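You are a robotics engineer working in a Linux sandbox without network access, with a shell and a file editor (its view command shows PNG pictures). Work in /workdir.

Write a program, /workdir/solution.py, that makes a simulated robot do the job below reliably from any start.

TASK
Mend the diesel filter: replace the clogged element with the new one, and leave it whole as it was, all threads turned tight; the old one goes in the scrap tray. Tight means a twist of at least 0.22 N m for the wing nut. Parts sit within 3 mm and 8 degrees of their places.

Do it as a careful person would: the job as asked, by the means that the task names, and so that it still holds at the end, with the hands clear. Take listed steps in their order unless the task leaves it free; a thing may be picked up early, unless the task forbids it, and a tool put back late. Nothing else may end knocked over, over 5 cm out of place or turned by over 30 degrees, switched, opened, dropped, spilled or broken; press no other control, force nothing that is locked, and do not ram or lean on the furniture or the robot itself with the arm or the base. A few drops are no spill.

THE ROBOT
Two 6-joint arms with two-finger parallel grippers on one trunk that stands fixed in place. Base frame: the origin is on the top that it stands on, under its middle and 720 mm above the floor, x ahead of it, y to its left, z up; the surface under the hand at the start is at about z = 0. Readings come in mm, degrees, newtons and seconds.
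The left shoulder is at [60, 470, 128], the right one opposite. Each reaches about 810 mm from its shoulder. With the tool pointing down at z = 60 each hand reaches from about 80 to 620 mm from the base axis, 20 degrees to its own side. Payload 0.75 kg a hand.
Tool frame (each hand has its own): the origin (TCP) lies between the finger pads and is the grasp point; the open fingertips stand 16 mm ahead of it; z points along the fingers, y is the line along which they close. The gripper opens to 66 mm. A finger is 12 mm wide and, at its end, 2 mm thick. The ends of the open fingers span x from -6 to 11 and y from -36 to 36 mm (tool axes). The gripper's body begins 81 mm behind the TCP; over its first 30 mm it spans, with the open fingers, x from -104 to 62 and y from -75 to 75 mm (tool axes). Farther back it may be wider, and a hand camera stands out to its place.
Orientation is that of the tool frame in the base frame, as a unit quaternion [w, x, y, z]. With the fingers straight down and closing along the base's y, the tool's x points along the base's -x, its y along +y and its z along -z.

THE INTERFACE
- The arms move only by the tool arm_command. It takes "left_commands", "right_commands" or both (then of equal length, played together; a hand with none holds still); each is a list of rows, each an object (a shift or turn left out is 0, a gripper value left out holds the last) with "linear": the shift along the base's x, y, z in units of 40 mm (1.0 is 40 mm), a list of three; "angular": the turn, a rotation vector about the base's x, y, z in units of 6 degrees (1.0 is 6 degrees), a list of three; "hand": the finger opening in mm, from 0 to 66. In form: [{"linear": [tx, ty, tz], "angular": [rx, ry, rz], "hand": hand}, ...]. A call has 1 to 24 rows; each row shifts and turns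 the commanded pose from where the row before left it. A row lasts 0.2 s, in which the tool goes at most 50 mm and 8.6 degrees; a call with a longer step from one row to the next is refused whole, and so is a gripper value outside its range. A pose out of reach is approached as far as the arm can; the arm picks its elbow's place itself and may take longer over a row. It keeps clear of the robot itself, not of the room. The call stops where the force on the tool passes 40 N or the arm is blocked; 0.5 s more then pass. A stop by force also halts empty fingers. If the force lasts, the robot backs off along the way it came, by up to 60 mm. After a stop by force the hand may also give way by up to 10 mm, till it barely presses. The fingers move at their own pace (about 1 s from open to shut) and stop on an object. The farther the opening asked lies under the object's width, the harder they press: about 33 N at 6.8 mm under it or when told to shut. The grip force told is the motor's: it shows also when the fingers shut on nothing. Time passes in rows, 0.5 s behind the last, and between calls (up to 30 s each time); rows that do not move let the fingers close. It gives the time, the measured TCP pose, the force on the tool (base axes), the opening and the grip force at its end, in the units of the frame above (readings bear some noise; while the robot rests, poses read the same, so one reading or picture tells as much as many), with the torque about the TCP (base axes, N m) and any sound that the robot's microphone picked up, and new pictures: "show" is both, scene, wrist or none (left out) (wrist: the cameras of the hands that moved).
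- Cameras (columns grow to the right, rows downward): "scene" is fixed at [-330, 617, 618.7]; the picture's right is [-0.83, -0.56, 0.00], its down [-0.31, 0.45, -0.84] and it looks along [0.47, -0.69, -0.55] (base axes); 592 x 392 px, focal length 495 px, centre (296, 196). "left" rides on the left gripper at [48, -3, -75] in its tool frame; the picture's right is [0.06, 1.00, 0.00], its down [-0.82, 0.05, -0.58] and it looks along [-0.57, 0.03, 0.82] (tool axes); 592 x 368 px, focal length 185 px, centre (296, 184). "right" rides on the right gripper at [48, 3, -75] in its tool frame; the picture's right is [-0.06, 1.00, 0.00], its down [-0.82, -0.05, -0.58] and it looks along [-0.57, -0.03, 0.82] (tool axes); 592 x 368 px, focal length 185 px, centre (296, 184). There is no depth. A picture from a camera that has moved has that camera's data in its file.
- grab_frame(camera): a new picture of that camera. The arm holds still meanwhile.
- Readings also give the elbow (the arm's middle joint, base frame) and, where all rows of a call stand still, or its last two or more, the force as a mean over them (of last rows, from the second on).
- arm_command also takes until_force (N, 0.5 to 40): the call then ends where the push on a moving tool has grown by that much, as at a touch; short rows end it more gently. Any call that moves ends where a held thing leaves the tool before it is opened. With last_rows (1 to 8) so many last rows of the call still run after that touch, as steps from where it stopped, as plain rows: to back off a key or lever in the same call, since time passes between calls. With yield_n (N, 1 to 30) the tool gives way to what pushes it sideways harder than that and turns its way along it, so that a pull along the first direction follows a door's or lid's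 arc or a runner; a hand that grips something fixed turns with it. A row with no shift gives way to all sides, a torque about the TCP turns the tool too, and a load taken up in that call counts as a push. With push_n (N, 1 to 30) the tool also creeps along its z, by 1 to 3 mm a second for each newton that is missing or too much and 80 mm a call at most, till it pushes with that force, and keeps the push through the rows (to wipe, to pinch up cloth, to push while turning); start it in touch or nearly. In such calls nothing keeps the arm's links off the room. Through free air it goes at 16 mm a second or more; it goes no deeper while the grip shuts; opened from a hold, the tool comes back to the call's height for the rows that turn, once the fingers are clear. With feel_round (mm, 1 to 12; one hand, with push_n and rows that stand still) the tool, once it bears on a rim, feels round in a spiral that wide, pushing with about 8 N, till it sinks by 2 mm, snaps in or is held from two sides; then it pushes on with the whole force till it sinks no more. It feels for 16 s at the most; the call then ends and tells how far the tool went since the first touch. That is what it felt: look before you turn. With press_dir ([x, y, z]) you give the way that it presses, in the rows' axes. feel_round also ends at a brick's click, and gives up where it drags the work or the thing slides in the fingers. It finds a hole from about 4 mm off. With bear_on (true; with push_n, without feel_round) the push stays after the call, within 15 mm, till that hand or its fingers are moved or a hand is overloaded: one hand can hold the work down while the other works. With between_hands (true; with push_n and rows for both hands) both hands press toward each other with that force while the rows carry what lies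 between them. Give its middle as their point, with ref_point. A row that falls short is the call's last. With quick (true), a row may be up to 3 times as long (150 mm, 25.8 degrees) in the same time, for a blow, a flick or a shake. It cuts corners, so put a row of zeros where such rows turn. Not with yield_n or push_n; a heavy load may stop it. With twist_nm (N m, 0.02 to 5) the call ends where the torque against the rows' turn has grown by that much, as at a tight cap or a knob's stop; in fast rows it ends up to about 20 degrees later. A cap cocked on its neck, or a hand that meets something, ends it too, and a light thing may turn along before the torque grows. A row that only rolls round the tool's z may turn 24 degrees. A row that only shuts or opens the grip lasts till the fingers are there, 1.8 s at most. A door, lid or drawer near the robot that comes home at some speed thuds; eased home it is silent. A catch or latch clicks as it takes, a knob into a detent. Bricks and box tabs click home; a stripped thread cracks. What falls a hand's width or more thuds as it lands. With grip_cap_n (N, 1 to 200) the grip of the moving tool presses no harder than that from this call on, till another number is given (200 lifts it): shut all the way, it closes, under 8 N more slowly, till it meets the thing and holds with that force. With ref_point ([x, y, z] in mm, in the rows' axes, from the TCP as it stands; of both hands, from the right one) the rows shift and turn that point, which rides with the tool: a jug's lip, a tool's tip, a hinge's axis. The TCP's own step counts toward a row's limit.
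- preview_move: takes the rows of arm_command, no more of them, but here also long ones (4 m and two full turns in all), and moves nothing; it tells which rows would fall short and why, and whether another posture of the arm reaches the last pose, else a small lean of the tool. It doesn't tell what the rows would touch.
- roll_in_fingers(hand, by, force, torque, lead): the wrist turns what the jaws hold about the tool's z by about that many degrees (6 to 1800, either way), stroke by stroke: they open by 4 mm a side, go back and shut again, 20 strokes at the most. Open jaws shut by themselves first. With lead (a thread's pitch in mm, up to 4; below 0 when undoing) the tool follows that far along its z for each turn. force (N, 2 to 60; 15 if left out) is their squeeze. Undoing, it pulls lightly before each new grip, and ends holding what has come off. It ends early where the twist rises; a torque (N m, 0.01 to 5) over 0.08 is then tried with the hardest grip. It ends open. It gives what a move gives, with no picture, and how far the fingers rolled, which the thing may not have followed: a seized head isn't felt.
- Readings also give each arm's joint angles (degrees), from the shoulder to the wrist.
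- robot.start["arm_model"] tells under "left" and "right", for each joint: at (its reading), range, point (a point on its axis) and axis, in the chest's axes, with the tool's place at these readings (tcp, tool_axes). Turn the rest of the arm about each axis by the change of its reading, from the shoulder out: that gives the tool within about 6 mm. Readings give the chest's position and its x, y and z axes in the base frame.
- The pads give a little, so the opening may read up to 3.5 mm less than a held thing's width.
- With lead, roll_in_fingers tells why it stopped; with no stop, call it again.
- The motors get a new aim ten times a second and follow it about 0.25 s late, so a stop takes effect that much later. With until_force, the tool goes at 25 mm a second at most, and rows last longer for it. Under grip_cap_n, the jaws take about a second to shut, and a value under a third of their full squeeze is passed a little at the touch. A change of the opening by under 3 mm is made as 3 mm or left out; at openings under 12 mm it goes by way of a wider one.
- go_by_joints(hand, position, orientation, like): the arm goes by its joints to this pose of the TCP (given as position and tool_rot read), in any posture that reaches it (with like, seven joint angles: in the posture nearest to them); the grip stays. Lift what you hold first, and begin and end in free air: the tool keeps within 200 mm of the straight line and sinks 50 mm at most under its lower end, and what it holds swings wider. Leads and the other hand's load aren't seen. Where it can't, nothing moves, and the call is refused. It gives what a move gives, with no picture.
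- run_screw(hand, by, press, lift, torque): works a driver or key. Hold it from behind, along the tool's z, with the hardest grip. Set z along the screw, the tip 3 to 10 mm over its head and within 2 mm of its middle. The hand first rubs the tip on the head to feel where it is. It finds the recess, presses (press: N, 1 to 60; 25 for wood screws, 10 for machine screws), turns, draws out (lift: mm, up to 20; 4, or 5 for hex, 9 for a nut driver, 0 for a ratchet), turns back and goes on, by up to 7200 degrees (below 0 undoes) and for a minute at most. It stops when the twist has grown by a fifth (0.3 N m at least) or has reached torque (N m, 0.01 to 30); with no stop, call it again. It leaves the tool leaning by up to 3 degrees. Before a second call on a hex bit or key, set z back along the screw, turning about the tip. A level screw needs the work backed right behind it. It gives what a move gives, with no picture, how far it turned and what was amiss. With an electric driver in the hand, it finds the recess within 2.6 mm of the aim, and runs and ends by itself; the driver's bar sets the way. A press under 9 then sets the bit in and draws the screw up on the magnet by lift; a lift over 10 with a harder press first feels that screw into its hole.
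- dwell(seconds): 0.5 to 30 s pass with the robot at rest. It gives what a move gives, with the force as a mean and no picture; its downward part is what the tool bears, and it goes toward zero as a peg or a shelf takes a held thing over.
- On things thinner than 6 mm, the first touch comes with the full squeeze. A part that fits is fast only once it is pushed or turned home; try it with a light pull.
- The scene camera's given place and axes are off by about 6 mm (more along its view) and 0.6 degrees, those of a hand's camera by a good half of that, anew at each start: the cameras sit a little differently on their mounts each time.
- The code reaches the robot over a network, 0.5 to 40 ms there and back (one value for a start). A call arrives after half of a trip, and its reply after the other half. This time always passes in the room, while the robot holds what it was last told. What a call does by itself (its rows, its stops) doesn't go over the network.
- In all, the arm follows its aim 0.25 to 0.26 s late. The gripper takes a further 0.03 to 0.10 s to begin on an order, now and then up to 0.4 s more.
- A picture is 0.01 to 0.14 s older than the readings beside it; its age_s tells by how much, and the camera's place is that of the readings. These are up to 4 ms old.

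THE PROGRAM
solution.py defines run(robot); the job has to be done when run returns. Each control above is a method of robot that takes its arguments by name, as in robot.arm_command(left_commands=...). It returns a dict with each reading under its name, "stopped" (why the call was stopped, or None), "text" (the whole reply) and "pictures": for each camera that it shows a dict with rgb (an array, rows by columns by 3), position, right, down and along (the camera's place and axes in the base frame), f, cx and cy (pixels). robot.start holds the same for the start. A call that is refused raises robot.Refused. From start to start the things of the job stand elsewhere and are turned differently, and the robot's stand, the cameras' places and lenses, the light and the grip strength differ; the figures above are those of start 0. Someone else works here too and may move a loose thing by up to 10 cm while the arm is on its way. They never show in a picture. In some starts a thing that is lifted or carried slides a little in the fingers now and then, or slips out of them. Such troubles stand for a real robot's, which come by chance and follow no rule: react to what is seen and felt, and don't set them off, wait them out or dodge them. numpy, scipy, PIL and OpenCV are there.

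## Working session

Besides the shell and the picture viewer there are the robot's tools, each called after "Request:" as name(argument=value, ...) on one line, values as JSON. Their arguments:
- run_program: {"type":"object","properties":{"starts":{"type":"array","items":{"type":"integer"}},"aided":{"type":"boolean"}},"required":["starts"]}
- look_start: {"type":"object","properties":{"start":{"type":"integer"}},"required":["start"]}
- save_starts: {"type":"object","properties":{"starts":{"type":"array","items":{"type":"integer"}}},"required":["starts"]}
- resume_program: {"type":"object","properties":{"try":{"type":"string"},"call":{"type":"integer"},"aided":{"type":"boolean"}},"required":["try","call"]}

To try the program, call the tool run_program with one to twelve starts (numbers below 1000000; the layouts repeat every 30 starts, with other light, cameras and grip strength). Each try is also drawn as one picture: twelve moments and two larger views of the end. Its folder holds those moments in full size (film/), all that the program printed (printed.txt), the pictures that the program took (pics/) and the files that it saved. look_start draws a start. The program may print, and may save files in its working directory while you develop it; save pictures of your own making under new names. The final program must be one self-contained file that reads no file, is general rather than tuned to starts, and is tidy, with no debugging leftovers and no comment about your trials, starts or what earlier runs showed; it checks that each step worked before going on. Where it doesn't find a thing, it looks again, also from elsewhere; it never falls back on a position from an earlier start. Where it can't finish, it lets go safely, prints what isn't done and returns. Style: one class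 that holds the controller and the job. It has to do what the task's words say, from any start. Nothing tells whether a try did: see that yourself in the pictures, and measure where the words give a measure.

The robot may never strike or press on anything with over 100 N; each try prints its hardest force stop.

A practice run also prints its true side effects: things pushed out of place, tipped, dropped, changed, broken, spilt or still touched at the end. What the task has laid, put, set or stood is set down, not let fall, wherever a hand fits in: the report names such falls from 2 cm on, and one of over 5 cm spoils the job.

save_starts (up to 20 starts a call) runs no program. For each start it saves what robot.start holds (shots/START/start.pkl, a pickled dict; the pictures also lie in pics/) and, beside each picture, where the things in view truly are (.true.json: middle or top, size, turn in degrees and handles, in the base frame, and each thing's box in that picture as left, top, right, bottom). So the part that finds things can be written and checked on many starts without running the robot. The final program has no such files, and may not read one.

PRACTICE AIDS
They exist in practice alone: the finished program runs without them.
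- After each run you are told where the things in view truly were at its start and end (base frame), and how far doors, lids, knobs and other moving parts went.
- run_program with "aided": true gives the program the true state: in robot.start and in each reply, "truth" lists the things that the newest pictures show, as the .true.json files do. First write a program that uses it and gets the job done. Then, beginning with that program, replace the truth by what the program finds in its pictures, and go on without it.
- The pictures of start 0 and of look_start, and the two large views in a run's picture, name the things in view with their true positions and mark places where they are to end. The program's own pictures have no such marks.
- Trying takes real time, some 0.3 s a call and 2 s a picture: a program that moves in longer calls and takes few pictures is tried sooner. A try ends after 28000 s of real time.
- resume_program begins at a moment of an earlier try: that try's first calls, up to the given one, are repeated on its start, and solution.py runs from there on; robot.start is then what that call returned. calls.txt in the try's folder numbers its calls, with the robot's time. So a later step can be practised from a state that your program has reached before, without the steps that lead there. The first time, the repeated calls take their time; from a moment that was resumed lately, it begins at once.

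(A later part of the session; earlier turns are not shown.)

```bash
cd /workdir; cat src/00_head.py src/05_init.py src/10_kin.py src/20_motion.py
```

```text
"""Mend the diesel filter: strip it, scrap the clogged element, fit the new one and close it again.

Lengths are in mm and angles in degrees. Poses are true ones in the base frame: the readings are
corrected by joint offsets and camera mounts that are measured from pictures of the table top.
"""
from itertools import product
from types import SimpleNamespace as Record

import cv2
import numpy as np
from scipy.spatial.transform import Rotation

DOWN = np.diag([-1.0, 1.0, -1.0])
UP = np.array([0.0, 0.0, 1.0])
SIDE = {'left': 1.0, 'right': -1.0}

STUD_TOP = 143.0
PITCH = 1.25
TIGHT = 0.22                # N m that the task asks of the wing nut
TIGHTEN_TO = 0.32           # N m that the nut is given, so that it surely has that much
TRAVEL = 190.0              # height at which an empty hand clears the whole filter
WRIST_REACH = 574.0
LEANS = (-36, -18, 0, 22, 44)  # the first and the last are the most that a hand can lean just over the table
RIGHTS_ITSELF = 25.0        # a part that is let go with less tilt than this comes to stand
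MAST_LEAN = 0.22            # the robot's mast goes back by so much for each mm of height

# Each part, with heights counted from its foot:
#   seat, gate           height of the foot on the filter, and where the part's hole meets the stud's tip
#   girth                height of its axis when it lies
#   hold, grip           height of the point that the pads take, and of the TCP in an upright grip
#   width                what the shut jaws read on it
#   stands, lies, sits   the least likeness at which pictures are taken to show it so; it sits on the stud
FIGURES = 'seat gate height radius girth hold grip width opening tint stands lies sits'.split()
PARTS = {
    'wing nut': (137, 143, 21, 23, 8, 17, 22.5, 43.0, 58, 'brass', 0.5, 0.36, 0.5),
    'washer': (134, 143, 3, 12, 12, 1.5, 16, 22.2, 40, 'copper', 0.5, 0.58, 0.6),
    'cover': (40, 62, 94, 29, 29, 62, 70, 56.6, 66, 'green', 0.55, 0.48, 0.34),
    'spring': (100, 143, 19, 8, 8, 11, 21, 15.8, 34, None, 0.35, 0.33, 0.36),
    'old element': (40, 143, 60, 23, 22, 44, 51, 42.5, 62, None, 0.42, 0.44, 0.42),
    'new element': (40, 143, 60, 23, 22, 44, 51, 42.0, 62, None, 0.42, 0.44, 0.42),
}
WING = np.array([(8.5, 2), (19.5, 7.5), (22.3, 14), (21.5, 20.5), (14, 21), (8.5, 10.5)])    # outward and upward
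FAINT = 0.1                 # an edge with less contrast than this does not count
TINTS = {'light': (1 / 3, 1 / 3, 1 / 3), 'green': (-2.1, 3.5, -1.4), 'copper': (3.5, -3.5, 0), 'wood': (1.05, 2.45, -3.5),
         'red': (1.4, -2.1, 0)}
SPIRAL = [0.9 * np.sqrt(k) * np.array([np.cos(2.4 * k), np.sin(2.4 * k)]) for k in range(22)]


def turn(axis, degrees):
    return Rotation.from_euler(axis, degrees, degrees=True).as_matrix()


def pointing_down(yaw, lean=0.0):
    """Tool axes for a yaw, with the wrist leant toward the camera's side about the closing line."""
    return turn('z', yaw) @ turn('y', -lean) @ DOWN


def upright_lean(axis):
    """The lean at which an axis, given in the tool's frame, points up."""
    return np.degrees(np.arctan2(-axis[0], -axis[2]))


def excess_lean(lean):
    """How far a lean is beyond those that a hand can have just over the table."""
    return max(0.0, LEANS[0] - lean, lean - LEANS[-1])


def upright(pose):
    return pose.axis[2] > 0.95


def from_vector(degrees):
    return Rotation.from_rotvec(np.radians(degrees)).as_matrix()


def to_vector(matrix):
    return np.degrees(Rotation.from_matrix(matrix).as_rotvec())


def nearest_rotation(matrix):
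    u, _, v = np.linalg.svd(np.asarray(matrix, float))
    return u @ v


def wrap(degrees, period=360.0):
    return (degrees + period / 2) % period - period / 2


def skew(v):
    out = np.zeros(v.shape[:-1] + (3, 3))
    out[..., 2, 1], out[..., 0, 2], out[..., 1, 0] = v[..., 0], v[..., 1], v[..., 2]
    return out - np.swapaxes(out, -1, -2)


class Trouble(Exception):
    """A step could not be done."""


class Mishap(Trouble):
    """A step went wrong in a way that another try may mend."""


class FilterJob:
    def __init__(self, robot):
        self.robot, self.now = robot, robot.start
        self.arms = {hand: self.arm_model(hand) for hand in SIDE}
        self.parts = {name: Record(name=name, foot=None, axis=UP, yaw=0.0, mounted=name != 'new element', fell=False,
                                   just_found=False, **dict(zip(FIGURES, figures))) for name, figures in PARTS.items()}
        self.survey, self.matches, self.white, self.tried = [], [], {}, []
        self.stud = self.tray = self.ground = self.active = None

    # ------------------------------------------------------------------ kinematics

    def arm_model(self, hand):
        """Joint axes of an arm, with its still unknown joint offsets and camera mount error."""
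        model = self.robot.start['arm_model'][hand]
        chest = np.array(self.robot.start['chest position'], float)
        used = [j for j, axis in enumerate(model['axis']) if np.any(axis)]
        axes = np.array(model['axis'], float)[used]
        return Record(used=used, axes=axes / np.linalg.norm(axes, axis=1, keepdims=True),
                      points=np.array(model['point'], float)[used] + chest,
                      at=np.array(model['at'], float)[used], limits=np.array(model['range'], float)[used],
                      tcp=np.array(model['tcp'], float) + chest,
                      rot=nearest_rotation(np.array(model['tool_axes']).T),
                      errors=np.zeros(12), aim=None, goal=None, planned=None, load=None)

    def forward(self, hand, joints):
        """Tool position, tool axes and Jacobian (mm and degrees per degree) at these joint angles."""
        arm = self.arms[hand]
        rot, shift, points, axes = np.eye(3), np.zeros(3), [], []
        steps = from_vector(arm.axes * (joints - arm.at)[:, None])
        for axis, point, step in zip(arm.axes, arm.points, steps):
            points.append(rot @ point + shift)
            axes.append(rot @ axis)
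            shift = shift + rot @ (point - step @ point)
            rot = rot @ step
        tcp, axes = rot @ arm.tcp + shift, np.array(axes)
        return tcp, rot @ arm.rot, np.vstack([np.radians(np.cross(axes, tcp - np.array(points))).T, axes.T])

    def inverse(self, hand, position, rot, joints):
        """Joint angles near the given ones that reach a pose, or None."""
        joints = np.array(joints, float)
        for _ in range(60):
            tcp, axes, jacobian = self.forward(hand, joints)
            miss = np.r_[position - tcp, to_vector(rot @ axes.T)]
            if np.abs(miss).max() < 1e-3:
                return joints
            step = np.linalg.solve(jacobian.T @ jacobian + 1e-4 * np.eye(6), jacobian.T @ miss)
            joints += step / max(1.0, np.abs(step).max() / 12)
            joints[2] = max(joints[2], self.arms[hand].limits[2, 0])
        return None

    def read_pose(self, hand, reply):
        w, x, y, z = reply[hand + '_tool_rot']
        return np.array(reply[hand + '_position'], float), Rotation.from_quat([x, y, z, w]).as_matrix()

    def read_joints(self, hand, reply):
        return np.array(reply[hand + '_joint angles'], float)[self.arms[hand].used]

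    def to_true(self, hand, joints, position, rot):
        """Where a frame that rides on the tool truly is, given where it is read."""
        read, read_rot, _ = self.forward(hand, joints)
        true, true_rot, _ = self.forward(hand, joints + self.arms[hand].errors[:6])
        change = true_rot @ read_rot.T
        return true + change @ (position - read), change @ rot

    def pose(self, hand):
        """True pose of the tool at the last reading."""
        return self.to_true(hand, self.read_joints(hand, self.now), *self.read_pose(hand, self.now))

    def heading(self, hand, position):
        """Direction from the shoulder to a place; at this yaw the wrist is in the middle of its roll."""
        x, y = position[:2] - self.arms[hand].points[1, :2]
        return np.degrees(np.arctan2(y, x))

    def yaw_and_swing(self, hand, position, rot):
        """Tool axes as a yaw within the wrist's roll and a swing away from the vertical."""
        _, _, z, w = Rotation.from_matrix(rot @ DOWN).as_quat()
        heading = self.heading(hand, position)
        yaw = heading + wrap(2 * np.degrees(np.arctan2(z, w)) - heading)
        return yaw, to_vector(turn('z', -yaw) @ rot @ DOWN)

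    def yaw(self, hand):
        return self.yaw_and_swing(hand, *self.pose(hand))[0]

    def stretch(self, hand, position, rot):
        """Distance from the shoulder to the wrist with the tool at a pose."""
        return np.linalg.norm(position - 200 * rot[:, 2] - self.arms[hand].points[1])

    def lean_for(self, hand, position):
        """The least lean toward the shoulder with which the tool reaches a place at ease."""
        heading = self.heading(hand, position)
        for lean in range(0, 30, 2):
            if self.stretch(hand, position, pointing_down(heading, lean)) <= WRIST_REACH:
                return float(lean)
        return 30.0

    def strain(self, hand, position, rot):
        """How far a pose takes the arm past its easy reach, a joint toward its end, or the wrist toward straight."""
        excess, (low, high) = self.stretch(hand, position, rot) - WRIST_REACH, self.arms[hand].limits.T
        if excess > 0:
            return excess
        heading, yaw = self.heading(hand, position), self.yaw_and_swing(hand, position, rot)[0]
        joints = self.inverse(hand, position, rot, [-SIDE[hand] * heading, 0, 85, 0, 95, SIDE[hand] * (yaw - heading)])
        return 90.0 if joints is None else max(0.0, 25 - joints[4], *(low + 8 - joints), *(joints - high + 8))
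    # ------------------------------------------------------------------ motion

    def fine_joints(self, hand):
        """Joint angles as read, sharpened by the finer reading of the tool's pose."""
        joints = self.read_joints(hand, self.now)
        position, rot = self.read_pose(hand, self.now)
        tcp, axes, jacobian = self.forward(hand, joints)
        miss = np.r_[position - tcp, to_vector(rot @ axes.T)]
        return joints + np.linalg.solve(jacobian.T @ jacobian + np.eye(6), jacobian.T @ miss)

    def softness(self, hand, joints):
        """How far each joint sags under its aim, and the half width of its friction band."""
        lever = -self.forward(hand, joints)[2][2]
        return (np.array([0, 0.15 * lever[1] - 0.22, 0.45, 0, 0.12 * lever[4], 0]),
                np.array([0.14, 0.091 * lever[1], 0.39, 0.17, 0.22, 0.17]))

    def guess_aim(self, hand):
        joints = self.fine_joints(hand)
        self.arms[hand].aim = self.forward(hand, joints - self.softness(hand, joints)[0])[:2]

    def take_aim(self, hand):
        """Send the arm by its joints to the aim that it is thought to have, which makes that aim exact."""
        position, rot = self.arms[hand].aim
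        quaternion = np.round(Rotation.from_matrix(rot).as_quat(), 3)
        for shift in ([0, 0, 0], [0, SIDE[hand] * 20, 5]):
            target = np.round(position + shift, 1)
            try:
                reply = self.robot.go_by_joints(hand=hand, position=list(target), orientation=list(np.roll(quaternion, 1)),
                                                like=self.now[hand + '_joint angles'])
            except self.robot.Refused:
                continue
            self.arms[hand].aim = target, Rotation.from_quat(quaternion).as_matrix()
            return self.heed(hand, reply)

    def command(self, hand, aims, opening=None):
        """Lead the arm's aim through the given poses, in steps rounded as the robot rounds them."""
        arm = self.arms[hand]
        for first in range(0, len(aims), 24):
            (position, rot), rows = arm.aim, []
            for after, after_rot in aims[first:first + 24]:
                shift, swing = np.round(after - position, 1), np.round(to_vector(after_rot @ rot.T), 2)
                rows.append({'linear': list(shift / 40), 'angular': list(swing / 6)})
                position, rot = position + shift, from_vector(swing) @ rot
            if opening is not None and first == 0:
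                rows[0]['hand'] = float(opening)
            try:
                reply = self.robot.arm_command(**{hand + '_commands': rows})
            except self.robot.Refused as refusal:
                self.guess_aim(hand)
                raise Mishap('a move was refused: %s' % refusal)
            arm.aim = position, rot
            self.heed(hand, reply)

    def heed(self, hand, reply):
        """Take in the readings after a move; a stop, a shortfall or a change in the grip is a mishap."""
        arm, fault, self.now = self.arms[hand], reply['stopped'], reply
        if fault:
            for each in SIDE:
                self.arms[each].aim = self.read_pose(each, reply)
        elif any('out of reach' in reading for reading in reply):
            fault = 'out of reach'
            self.guess_aim(hand)
        if arm.load is not None and abs(self.width(hand) - arm.load.held_width) > 3:
            self.now, part = self.robot.dwell(seconds=1), arm.load
            part.held_width = self.width(hand)
            if part.held_width > 1.5:
                raise Mishap('the %s has shifted in the fingers' % part.name)
            part.foot, part.fell, arm.load = np.r_[self.pose(hand)[0][:2], 0], True, None
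            raise Mishap('the %s has left the fingers' % part.name)
        if fault:
            raise Mishap('the %s arm did not get there: %s' % (hand, fault))

    def wait(self, hand, opening=None):
        self.command(hand, [self.arms[hand].aim], opening)

    def width(self, hand):
        return self.now[hand + '_gripper_width']

    def set_fingers(self, hand, opening):
        """Open the fingers, or shut them with 0, and wait until they stand."""
        self.wait(hand, opening=opening)
        for _ in range(4):
            if (abs(self.width(hand) - opening) < 3) if opening else (self.now[hand + '_gripper_force'] > 15):
                return
            self.wait(hand)

    def follow(self, hand, poses, onward=False, opening=None):
        """Take the tool through true poses, leading each joint by its sag and its friction.

        Onward, it goes on from where the last path should have ended, without minding the readings.
        """
        arm = self.arms[hand]
        if onward:
            joints, lead = arm.planned
        else:
            joints = self.fine_joints(hand)
            sag, band = self.softness(hand, joints)
            aimed = self.inverse(hand, *arm.aim, joints)
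            lead = np.zeros(6) if aimed is None else np.clip(aimed + sag - joints, -1.3 * band, 1.3 * band)
        aims = []
        for position, rot in poses:
            true = self.inverse(hand, position, rot, joints + arm.errors[:6])
            if true is None:
                raise Mishap('the %s hand cannot reach %s' % (hand, np.round(position)))
            step = true - arm.errors[:6] - joints
            joints = joints + step
            sag, band = self.softness(hand, joints)
            lead = lead + np.clip(np.abs(step) / 0.06, 0, 1) * (np.sign(step) * band - lead)
            aims.append(self.forward(hand, joints - sag + lead)[:2])
        arm.goal, arm.planned = poses[-1], (joints, lead)
        self.command(hand, aims, opening)

    def line(self, hand, start, end, step=25.0):
        """Poses along the straight way between two poses, within the wrist's roll."""
        (yaw, swing), (end_yaw, end_swing) = self.yaw_and_swing(hand, *start), self.yaw_and_swing(hand, *end)
        angle = abs(end_yaw - yaw) + np.linalg.norm(end_swing - swing)
        count = int(np.ceil(max(np.linalg.norm(end[0] - start[0]) / step, angle / 7, 1e-6)))
        return [(start[0] + share * (end[0] - start[0]),
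                 turn('z', yaw + share * (end_yaw - yaw)) @ from_vector(swing + share * (end_swing - swing)) @ DOWN)
                for share in np.arange(1, count + 1) / count]

    def move(self, hand, position, rot, step=25.0):
        self.follow(hand, self.line(hand, self.pose(hand), (np.asarray(position, float), rot), step))

    def glide(self, hand, shift, step=3.0):
        """Shift the tool onward from its last goal."""
        position, rot = self.arms[hand].goal
        self.follow(hand, self.line(hand, (position, rot), (position + shift, rot), step), onward=True)

    def poise(self, hand, position, rot, drop=8.0, within=0.4):
        """Come down onto a pose from just above it, and again with a bias until it is met closely."""
        bias = np.zeros(3)
        for attempt in range(5):
            self.move(hand, position + bias + drop * UP, rot, step=4.0 if attempt else 15.0)
            self.move(hand, position + bias, rot, step=drop / 3)
            miss = self.pose(hand)[0] - position
            if np.linalg.norm(miss[:2]) < within * (1 + attempt / 4) and abs(miss[2]) < 2.5:
                break
            bias -= 0.7 * miss

    def sink(self, hand, z, stride=1.0):
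        """Lower the tool onward to height z, or until it rests on something; tells whether it rests."""
        shortfalls = [0.0]
        while self.pose(hand)[0][2] > z + 0.4:
            height = self.pose(hand)[0][2]
            depth = min(stride, max(height - z, 0.7))
            self.glide(hand, -depth * UP, step=max(1.0, stride / 5))
            shortfalls.append(depth - height + self.pose(hand)[0][2])
            shortfall, push = np.cumsum(shortfalls[:-9:-1]).max() - 0.08 * stride, self.now[hand + '_force'][2]
            if shortfall > 6 or shortfall > 3.5 and push > 4.5 or shortfall > 1 and push > 7:
                return True
        return False

    def rise(self, hand, z, step=10.0):
        """Straight up, over the last goal, to height z; gently at first."""
        position, rot = self.pose(hand)[0], self.arms[hand].goal[1]
        heights = np.r_[position[2] + np.array([1.5, 4, 8]), np.arange(position[2] + 8 + step, z, step)]
        if z > position[2] + 1:
            self.follow(hand, [(np.r_[position[:2], height], rot) for height in np.r_[heights[heights < z], z]])

    def roll(self, hand, angle, climb=0.0):
        """Turn only the wrist's last joint; above 0 it is counterclockwise seen from above."""
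        position, rot = self.arms[hand].aim
        count = int(np.ceil(abs(angle) / 15))
        self.command(hand, [(position + share * climb * UP, rot @ turn('z', -share * angle))
                            for share in np.arange(1, count + 1) / count])
        self.arms[hand].goal = self.pose(hand)

    def look(self, hand):
        """A fresh view from a hand's camera, once the arm has come to rest."""
        self.wait(hand)
        picture = self.robot.grab_frame(camera=hand)
        return self.make_view(hand, {**self.now, **picture})
```

```bash
cd /workdir; cat src/30_calib.py src/40_fit.py
```

```text
    # ------------------------------------------------------------------ pictures and calibration

    def make_view(self, hand, reply):
        picture = reply['pictures'][hand]
        view = Record(hand=hand, rgb=np.asarray(picture['rgb'], np.uint8), f=float(picture['f']),
                      centre=np.array([picture['cx'], picture['cy']], float) - 0.5,
                      read_position=np.array(picture['position'], float),
                      read_rot=nearest_rotation(np.array([picture[k] for k in ('right', 'down', 'along')]).T),
                      joints=self.read_joints(hand, reply), read_tool=self.read_pose(hand, reply),
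                      width=float(reply[hand + '_gripper_width']), features=None, tints={})
        self.place_view(view)
        return view

    def place_view(self, view):
        """Give a view its true camera and tool poses by the present calibration."""
        errors = self.arms[view.hand].errors
        position, rot = self.to_true(view.hand, view.joints, view.read_position, view.read_rot)
        view.position, view.rot = position + rot @ errors[6:9], rot @ from_vector(errors[9:])
        view.tcp, view.tool_rot = self.to_true(view.hand, view.joints, *view.read_tool)

    @staticmethod
    def project(view, points):
        local = (np.asarray(points, float) - view.position) @ view.rot
        return view.f * local[..., :2] / np.maximum(local[..., 2:], 1e-3) + view.centre

    @staticmethod
    def rays(view, pixels):
        flat = (np.asarray(pixels, float) - view.centre) / view.f
        return np.concatenate([flat, np.ones(flat.shape[:-1] + (1,))], -1) @ view.rot.T

    def on_level(self, view, pixels, z):
        rays = self.rays(view, pixels)
        return view.position + rays * ((z - view.position[2]) / rays[..., 2:])

    @staticmethod
    def plan_to_picture(view, corner, scale, z):
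        """Homography from a plan (columns along x, rows along y, at height z) to the picture."""
        lens = np.array([[view.f, 0, view.centre[0]], [0, view.f, view.centre[1]], [0, 0, 1]])
        origin = np.array([corner[0], corner[1], z]) - view.position
        return lens @ view.rot.T @ np.column_stack([[scale, 0, 0], [0, scale, 0], origin])

    def plan(self, view, image, corner, scale, size, z):
        """An image of the view redrawn as seen from straight above, at height z."""
        return cv2.warpPerspective(image, self.plan_to_picture(view, corner, scale, z), tuple(size),
                                   flags=cv2.INTER_LINEAR | cv2.WARP_INVERSE_MAP)

    def clear_of_fingers(self, view):
        """Mask of the picture that the hand's own fingers do not cover."""
        height, width = view.rgb.shape[:2]
        mask = np.full((height, width), 255, np.uint8)
        mask[:2], mask[:, :2], mask[:, -2:] = 0, 0, 0
        for side in (-1, 1):
            finger = np.array([(11, 0, 18), (-6, 0, 18), (-22, 0, -50), (-10, 90, -62), (20, 90, -50), (22, 28, -35)], float)
            finger[:, 1] = side * (finger[:, 1] + view.width / 2 - 1)
            cv2.fillPoly(mask, [np.int32(self.project(view, view.tcp + finger @ view.tool_rot.T))], 0)
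        mask[height - 50:] = 0
        return mask

    def table_features(self, view):
        """Marks of the table's pattern: their pixels and their descriptors, taken from a plan view."""
        scale, size = 1.25, (520, 520)
        corner = self.on_level(view, view.centre - [0, 80], 0)[:2] - scale * np.array(size) / 2
        grey = cv2.cvtColor(view.rgb, cv2.COLOR_RGB2GRAY)
        to_picture = self.plan_to_picture(view, corner, scale, 0)
        flat = cv2.warpPerspective(grey, to_picture, size, flags=cv2.INTER_CUBIC | cv2.WARP_INVERSE_MAP)
        mask = cv2.erode(self.plan(view, self.clear_of_fingers(view), corner, scale, size, 0), np.ones((7, 7)))
        marks, descriptors = cv2.SIFT_create(1500, contrastThreshold=0.008).detectAndCompute(flat, mask)
        if len(marks) < 20:
            return None
        spots = np.array([mark.pt for mark in marks])
        return Record(xy=spots * scale + corner, pixels=cv2.perspectiveTransform(spots[None], to_picture)[0],
                      descriptors=descriptors)

    def match_views(self, a, b):
        """Pixel pairs of table marks that both views show."""
        first, second = a.features, b.features
        found = cv2.BFMatcher().knnMatch(first.descriptors, second.descriptors, k=2)
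        pairs = np.array([(m.queryIdx, m.trainIdx) for m, other in found if m.distance < 0.75 * other.distance])
        if len(pairs) >= 15:
            pairs = pairs[np.linalg.norm(first.xy[pairs[:, 0]] - second.xy[pairs[:, 1]], axis=1) < 110]
        if len(pairs) < 15:
            return None
        _, good = cv2.findHomography(first.xy[pairs[:, 0]], second.xy[pairs[:, 1]], cv2.RANSAC, 1.5)
        pairs = pairs[good[:, 0] > 0]
        return (a, b, first.pixels[pairs[:, 0]], second.pixels[pairs[:, 1]]) if len(pairs) >= 15 else None

    def add_to_survey(self, view):
        view.features = self.table_features(view)
        if view.features is not None:
            self.matches += [m for m in (self.match_views(other, view) for other in self.survey) if m]
            self.survey.append(view)

    def view_jacobian(self, view):
        """How the camera's position and axes (mm, radians) follow its arm's twelve errors."""
        tcp, _, jacobian = self.forward(view.hand, view.joints + self.arms[view.hand].errors[:6])
        out = np.zeros((6, 12))
        out[3:, :6] = np.radians(jacobian[3:])
        out[:3, :6] = jacobian[:3] + np.cross(out[3:, :6].T, view.position - tcp).T
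        out[:3, 6:9], out[3:, 9:] = view.rot, np.radians(view.rot)
        return out

    def transfer(self, a, b, pixels_a, pixels_b):
        """Miss in view b of table points seen in view a, and its Jacobian by both camera poses."""
        ground = self.on_level(a, pixels_a, 0)
        from_a, from_b = ground - a.position, ground - b.position
        local = from_b @ b.rot
        lens = np.zeros((len(local), 2, 3))
        lens[:, 0, 0] = lens[:, 1, 1] = b.f / local[:, 2]
        lens[:, :, 2] = -b.f * local[:, :2] / local[:, 2:] ** 2
        lens = lens @ b.rot.T
        slide = lens @ (np.eye(3) - (from_a / from_a[:, 2:])[:, :, None] * UP)
        jacobian = np.concatenate([slide, -slide @ skew(from_a), -lens, lens @ skew(from_b)], 2)
        return self.project(b, ground) - pixels_b, jacobian

    def calibrate(self):
        """Fit both arms' joint offsets and camera mounts so that all views agree on a flat table."""
        hands = list(self.arms)
        index = {id(view): i for i, view in enumerate(self.survey)}
        count = len(self.survey)
        spread = np.r_[np.tile([0.7, 0.7, 0.7, 3, 3, 3, 3, 3, 4, 0.4, 0.4, 0.4], 2),
                       np.tile([0.15] * 3 + [0.0004] * 3, count)]
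        state = np.r_[self.arms[hands[0]].errors, self.arms[hands[1]].errors, np.zeros(6 * count)]
        for round_ in range(24):
            chain = np.zeros((6 * count, len(state)))
            chain[:, 24:] = np.eye(6 * count)
            for i, view in enumerate(self.survey):
                self.place_view(view)
                own = state[24 + 6 * i:30 + 6 * i]
                view.position, view.rot = view.position + own[:3], from_vector(np.degrees(own[3:])) @ view.rot
                first = 12 * hands.index(view.hand)
                chain[6 * i:6 * i + 6, first:first + 12] = self.view_jacobian(view)
            normal, slope, misses = np.zeros((6 * count, 6 * count)), np.zeros(6 * count), []
            for a, b, pixels_a, pixels_b in self.matches:
                miss, jacobian = self.transfer(a, b, pixels_a, pixels_b)
                size = np.linalg.norm(miss, axis=1)
                weight = 1 / (1 + (size / max(0.4, 30 * 0.7 ** round_)) ** 2) / 0.5
                rows = (jacobian * weight[:, None, None]).reshape(-1, 12)
                slots = np.r_[6 * index[id(a)] + np.arange(6), 6 * index[id(b)] + np.arange(6)]
                normal[np.ix_(slots, slots)] += rows.T @ rows
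                slope[slots] += rows.T @ (miss * weight[:, None]).ravel()
                misses.append(size)
            state -= np.linalg.solve(chain.T @ normal @ chain + np.diag(spread ** -2),
                                     chain.T @ slope + state * spread ** -2)
            for i, hand in enumerate(hands):
                self.arms[hand].errors = state[12 * i:12 * i + 12].copy()
        for view in self.survey:
            self.place_view(view)
        return float(np.median(np.concatenate(misses)))

    # ------------------------------------------------------------------ fitting outlines

    def ring(self, view, centre, radius, axis=UP, span=(0, 180), count=36):
        """Points of a circle and points just outside them; span counts from the side facing the camera."""
        near = view.position - centre
        near = near - axis * (near @ axis)
        near = near / np.linalg.norm(near)
        angles = np.radians(np.linspace(span[0], span[1], count + 1)[1::2])
        angles = np.r_[angles, -angles][:, None]
        outward = np.cos(angles) * near + np.sin(angles) * np.cross(axis, near)
        return centre + radius * outward, np.cross(axis, outward), outward

    def flanks(self, view, centre, radius, low, high, axis=UP, count=12):
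        """Points of the two side outlines of a cylinder, from low to high along its axis."""
        near = view.position - centre
        near = near - axis * (near @ axis)
        angle = np.arccos(min(0.99, radius / np.linalg.norm(near))) * np.repeat([1, -1], count)[:, None]
        near = near / np.linalg.norm(near)
        outward = np.cos(angle) * near + np.sin(angle) * np.cross(axis, near)
        points = centre + radius * outward + np.tile(np.linspace(low, high, count), 2)[:, None] * axis
        return points, np.tile(axis, (2 * count, 1)), outward

    @staticmethod
    def sample(image, pixels):
        pixels = np.asarray(pixels, np.float32)
        return cv2.remap(image, pixels[..., 0], pixels[..., 1], cv2.INTER_LINEAR, borderMode=cv2.BORDER_REPLICATE)

    def find_edges(self, view, image, contour, reach, mask):
        """For each contour point the nearest strong edge across it: pixel, normal, strength, and if it is in view.

        A one-channel image has to fall from inside to outside; in a colour image any change counts.
        """
        points, along, outward = contour
        pixels = self.project(view, points)
        normals = (self.project(view, points + 0.1 * along) - pixels)[:, ::-1] * [1, -1]
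        normals /= np.linalg.norm(normals, axis=1, keepdims=True) + 1e-12
        normals *= np.sign(np.sum(normals * (self.project(view, points + 0.1 * outward) - pixels), 1))[:, None]
        offsets = np.arange(-reach - 1, reach + 1.01, 0.25)
        lines = pixels[:, None] + offsets[:, None] * normals[:, None]
        sideways = normals[:, None, ::-1] * [0.7, -0.7]
        values = sum(self.sample(image, lines + k * sideways) for k in (-1, 0, 1)) / 3
        fall = values[:, :-6] - values[:, 6:]
        fall = np.maximum(fall, 0) if fall.ndim == 2 else np.linalg.norm(fall, axis=2)
        offsets = offsets[3:-3]
        best = np.clip(np.argmax(fall * np.exp(-0.5 * (offsets / reach) ** 2), 1), 1, len(offsets) - 2)
        rows = np.arange(len(best))
        for _ in range(3):
            best = np.clip(best + np.sign(fall[rows, best + 1] - fall[rows, best - 1]).astype(int)
                           * (np.maximum(fall[rows, best + 1], fall[rows, best - 1]) > fall[rows, best]),
                           1, len(offsets) - 2)
        before, peak, after = fall[rows, best - 1], fall[rows, best], fall[rows, best + 1]
        shift = offsets[best] + 0.25 * np.clip(0.5 * (after - before) / (2 * peak - before - after + 1e-9), -1, 1)
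        height, width = image.shape[:2]
        seen = (pixels > 2).all(1) & (pixels < [width - 3, height - 3]).all(1) & (self.sample(mask, pixels[None])[0] > 200)
        return pixels + shift[:, None] * normals, normals, peak * seen * (peak >= np.maximum(before, after)), seen

    def fit_outline(self, views, outline, guess, spread, reaches=(4, 3, 2)):
        """Fit the numbers of a model to edges in the views.

        outline(view, numbers) lists (image, contour) pairs. Gives the numbers and the share of the
        visible contour that lies on an edge.
        """
        guess, spread = np.array(guess, float), np.array(spread, float)
        numbers, share = guess.copy(), 0.0
        for reach in reaches:
            edges = [self.find_edges(view, image, contour, reach, self.clear_of_fingers(view))
                     for view in views for image, contour in outline(view, numbers)]
            targets, normals, strength, seen = (np.concatenate(part) for part in zip(*edges))
            if np.count_nonzero(strength) < 8:
                return guess, 0.0
            weight = np.minimum(1, strength / np.percentile(strength[strength > 0], 60))

            def misses(trial):
                pixels = [self.project(view, contour[0]) for view in views for _, contour in outline(view, trial)]
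                return np.sum((np.concatenate(pixels) - targets) * normals, 1)

            slopes = np.column_stack([(misses(numbers + 0.01 * step) - misses(numbers)) / 0.01
                                      for step in np.diag(spread)])
            miss, step = misses(numbers), np.zeros(len(guess))
            for scale in np.geomspace(reach, max(0.5, reach / 5), 8):
                trust = (weight / (1 + ((miss + slopes @ step) / scale) ** 2) / 0.5) ** 2
                step = -np.linalg.solve(slopes.T * trust @ slopes + np.eye(len(guess)),
                                        slopes.T * trust @ miss + (numbers - guess) / spread)
            numbers = numbers + step * spread
            hits = (np.abs(miss + slopes @ step) < 1) & (strength > FAINT)
            share = hits.sum() / max(seen.sum(), 0.6 * len(seen) / len(views))
        return numbers, share

    def stack(self, views, image_of, corner, scale, size, z):
        """Mean of the views' images, each redrawn from above at height z, and how many show each spot."""
        total, count = 0, 0
        for view in views:
            seen = self.plan(view, self.clear_of_fingers(view), corner, scale, size, z) > 250
            flat = self.plan(view, image_of(view), corner, scale, size, z)
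            total = total + flat * (seen if flat.ndim == 2 else seen[..., None])
            count = count + seen
        return total / np.maximum(count if np.ndim(total) == 2 else count[..., None], 1), count

    def edge_field(self, views, corner, scale, size, z):
        """The direction of the edges that the views agree on at height z, as doubled angles in a plan."""
        total, count = 0, 0
        for view in views:
            seen = cv2.erode(self.plan(view, self.clear_of_fingers(view), corner, scale, size, z), np.ones((3, 3))) > 250
            flat = cv2.GaussianBlur(self.plan(view, np.sqrt(self.colour(view)), corner, scale, size, z), (0, 0), 0.7)
            slope = cv2.Sobel(flat, -1, 1, 0) + 1j * cv2.Sobel(flat, -1, 0, 1)
            total = total + seen * (slope ** 2).sum(2) / ((np.abs(slope) ** 2).sum(2) + 0.07 * scale ** 2)
            count = count + seen
        return total / (np.maximum(count, 1) + 0.5 * (len(views) > 3))

    def fine_edges(self, view):
        """The direction of a picture's sharp edges, as cosine and sine of the doubled angle, and where it is clear."""
        if 'edges' not in view.tints:
            image, seen = np.sqrt(self.colour(view)), np.pad(self.clear_of_fingers(view)[1:-1, 1:-1] > 0, 1)
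            image -= cv2.GaussianBlur(image, (0, 0), 1.5)
            across, down = cv2.Sobel(image, -1, 1, 0), cv2.Sobel(image, -1, 0, 1)
            cosine, sine, energy = (cv2.GaussianBlur(term.mean(2), (0, 0), 1)
                                    for term in (across ** 2 - down ** 2, 2 * across * down, across ** 2 + down ** 2))
            view.tints['edges'] = np.dstack([cosine / (energy + 0.015), sine / (energy + 0.015), seen]) * seen[..., None]
        return view.tints['edges']

    def match_outline(self, view, contours, shifts):
        """For each shift of some contours, how well the view's edges follow them, and the share of them in view."""
        points, along = (np.concatenate([contour[k] for contour in contours]) for k in (0, 1))
        doubled = 2 * np.angle((self.project(view, points + 0.1 * along) - self.project(view, points)) @ [1, 1j])
        edges = self.sample(self.fine_edges(view), self.project(view, points + shifts[:, None]))
        return -(edges[..., 0] @ np.cos(doubled) + edges[..., 1] @ np.sin(doubled)) / len(points), edges[..., 2].mean(1)

    @staticmethod
    def match_shape(field, points, normals):
        """For each spot of an edge field, how well the edges around it follow a shape (in cells, radians)."""
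        half = int(np.abs(points).max()) + 2
        kernel = np.zeros((2 * half + 1, 2 * half + 1), np.complex64)
        columns, rows = np.round(points).astype(int).T + half
        np.add.at(kernel, (rows, columns), np.exp(2j * normals) / len(points))
        return sum(cv2.filter2D(take(field).astype(np.float32), -1, take(kernel).copy()) for take in (np.real, np.imag))

    def match_circle(self, field, radius):
        angles = np.linspace(0, 2 * np.pi, 180, endpoint=False)
        return self.match_shape(field, radius * np.column_stack([np.cos(angles), np.sin(angles)]), angles)

    @staticmethod
    def disc_mean(image, radius):
        half = int(np.ceil(radius))
        disc = np.float32(np.hypot(*np.mgrid[-half:half + 1, -half:half + 1]) <= radius)
        return cv2.filter2D(np.float32(image), -1, disc / disc.sum())

    @staticmethod
    def peak(score, corner, scale):
        return corner + scale * np.array(np.unravel_index(score.argmax(), score.shape)[::-1]), float(score.max())

    # ------------------------------------------------------------------ colours

    def colour(self, view):
        """The view's picture with the camera's colour cast taken out and the table at about 1."""
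        if 'colour' not in view.tints:
            view.tints['colour'] = view.rgb.astype(np.float32) / self.white[view.hand].astype(np.float32)
        return view.tints['colour']

    def tint(self, view, name):
        """How much of a tint each pixel has; it is linear in the colours, so its edges lie true."""
        if name not in view.tints:
            view.tints[name] = self.colour(view) @ np.float32(TINTS[name])
        return view.tints[name]

    def purity(self, view, name):
        """From 0 to 1, how surely each pixel has a tint, whatever its brightness."""
        if ('pure', name) not in view.tints:
            red, green, blue = np.moveaxis(self.colour(view) + 0.06, 2, 0)
            if name == 'brass':
                pure = np.clip(2.35 - 3 * blue / np.minimum(red, green), 0, 1) * np.clip(3.7 - 2.2 * red / green, 0, 1)
            elif name == 'green':
                glare = (view.rgb[..., 1] > 245) & (view.rgb[..., 0] < 240)
                pure = np.clip(np.minimum(green - red, 2 * (green - blue) + glare) * 18 / (red + green + blue + 0.2) - 0.5, 0, 1)
            else:
                pure = np.clip(self.tint(view, name) / (self.tint(view, 'light') + 0.12) - 0.25, 0, 1)
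            view.tints['pure', name] = pure
        return view.tints['pure', name]

    def set_white(self, hand):
        """The table's colour in a hand's pictures."""
        pixels = np.concatenate([self.sample(view.rgb, view.features.pixels[None])[0]
                                 for view in self.survey if view.hand == hand]).astype(float)
        level = np.median(pixels.mean(1))
        bright = pixels[(pixels.mean(1) > 0.7 * level) & (pixels.max(1) < 250)]
        self.white[hand] = level * np.median(bright / bright.mean(1, keepdims=True), 0)
```

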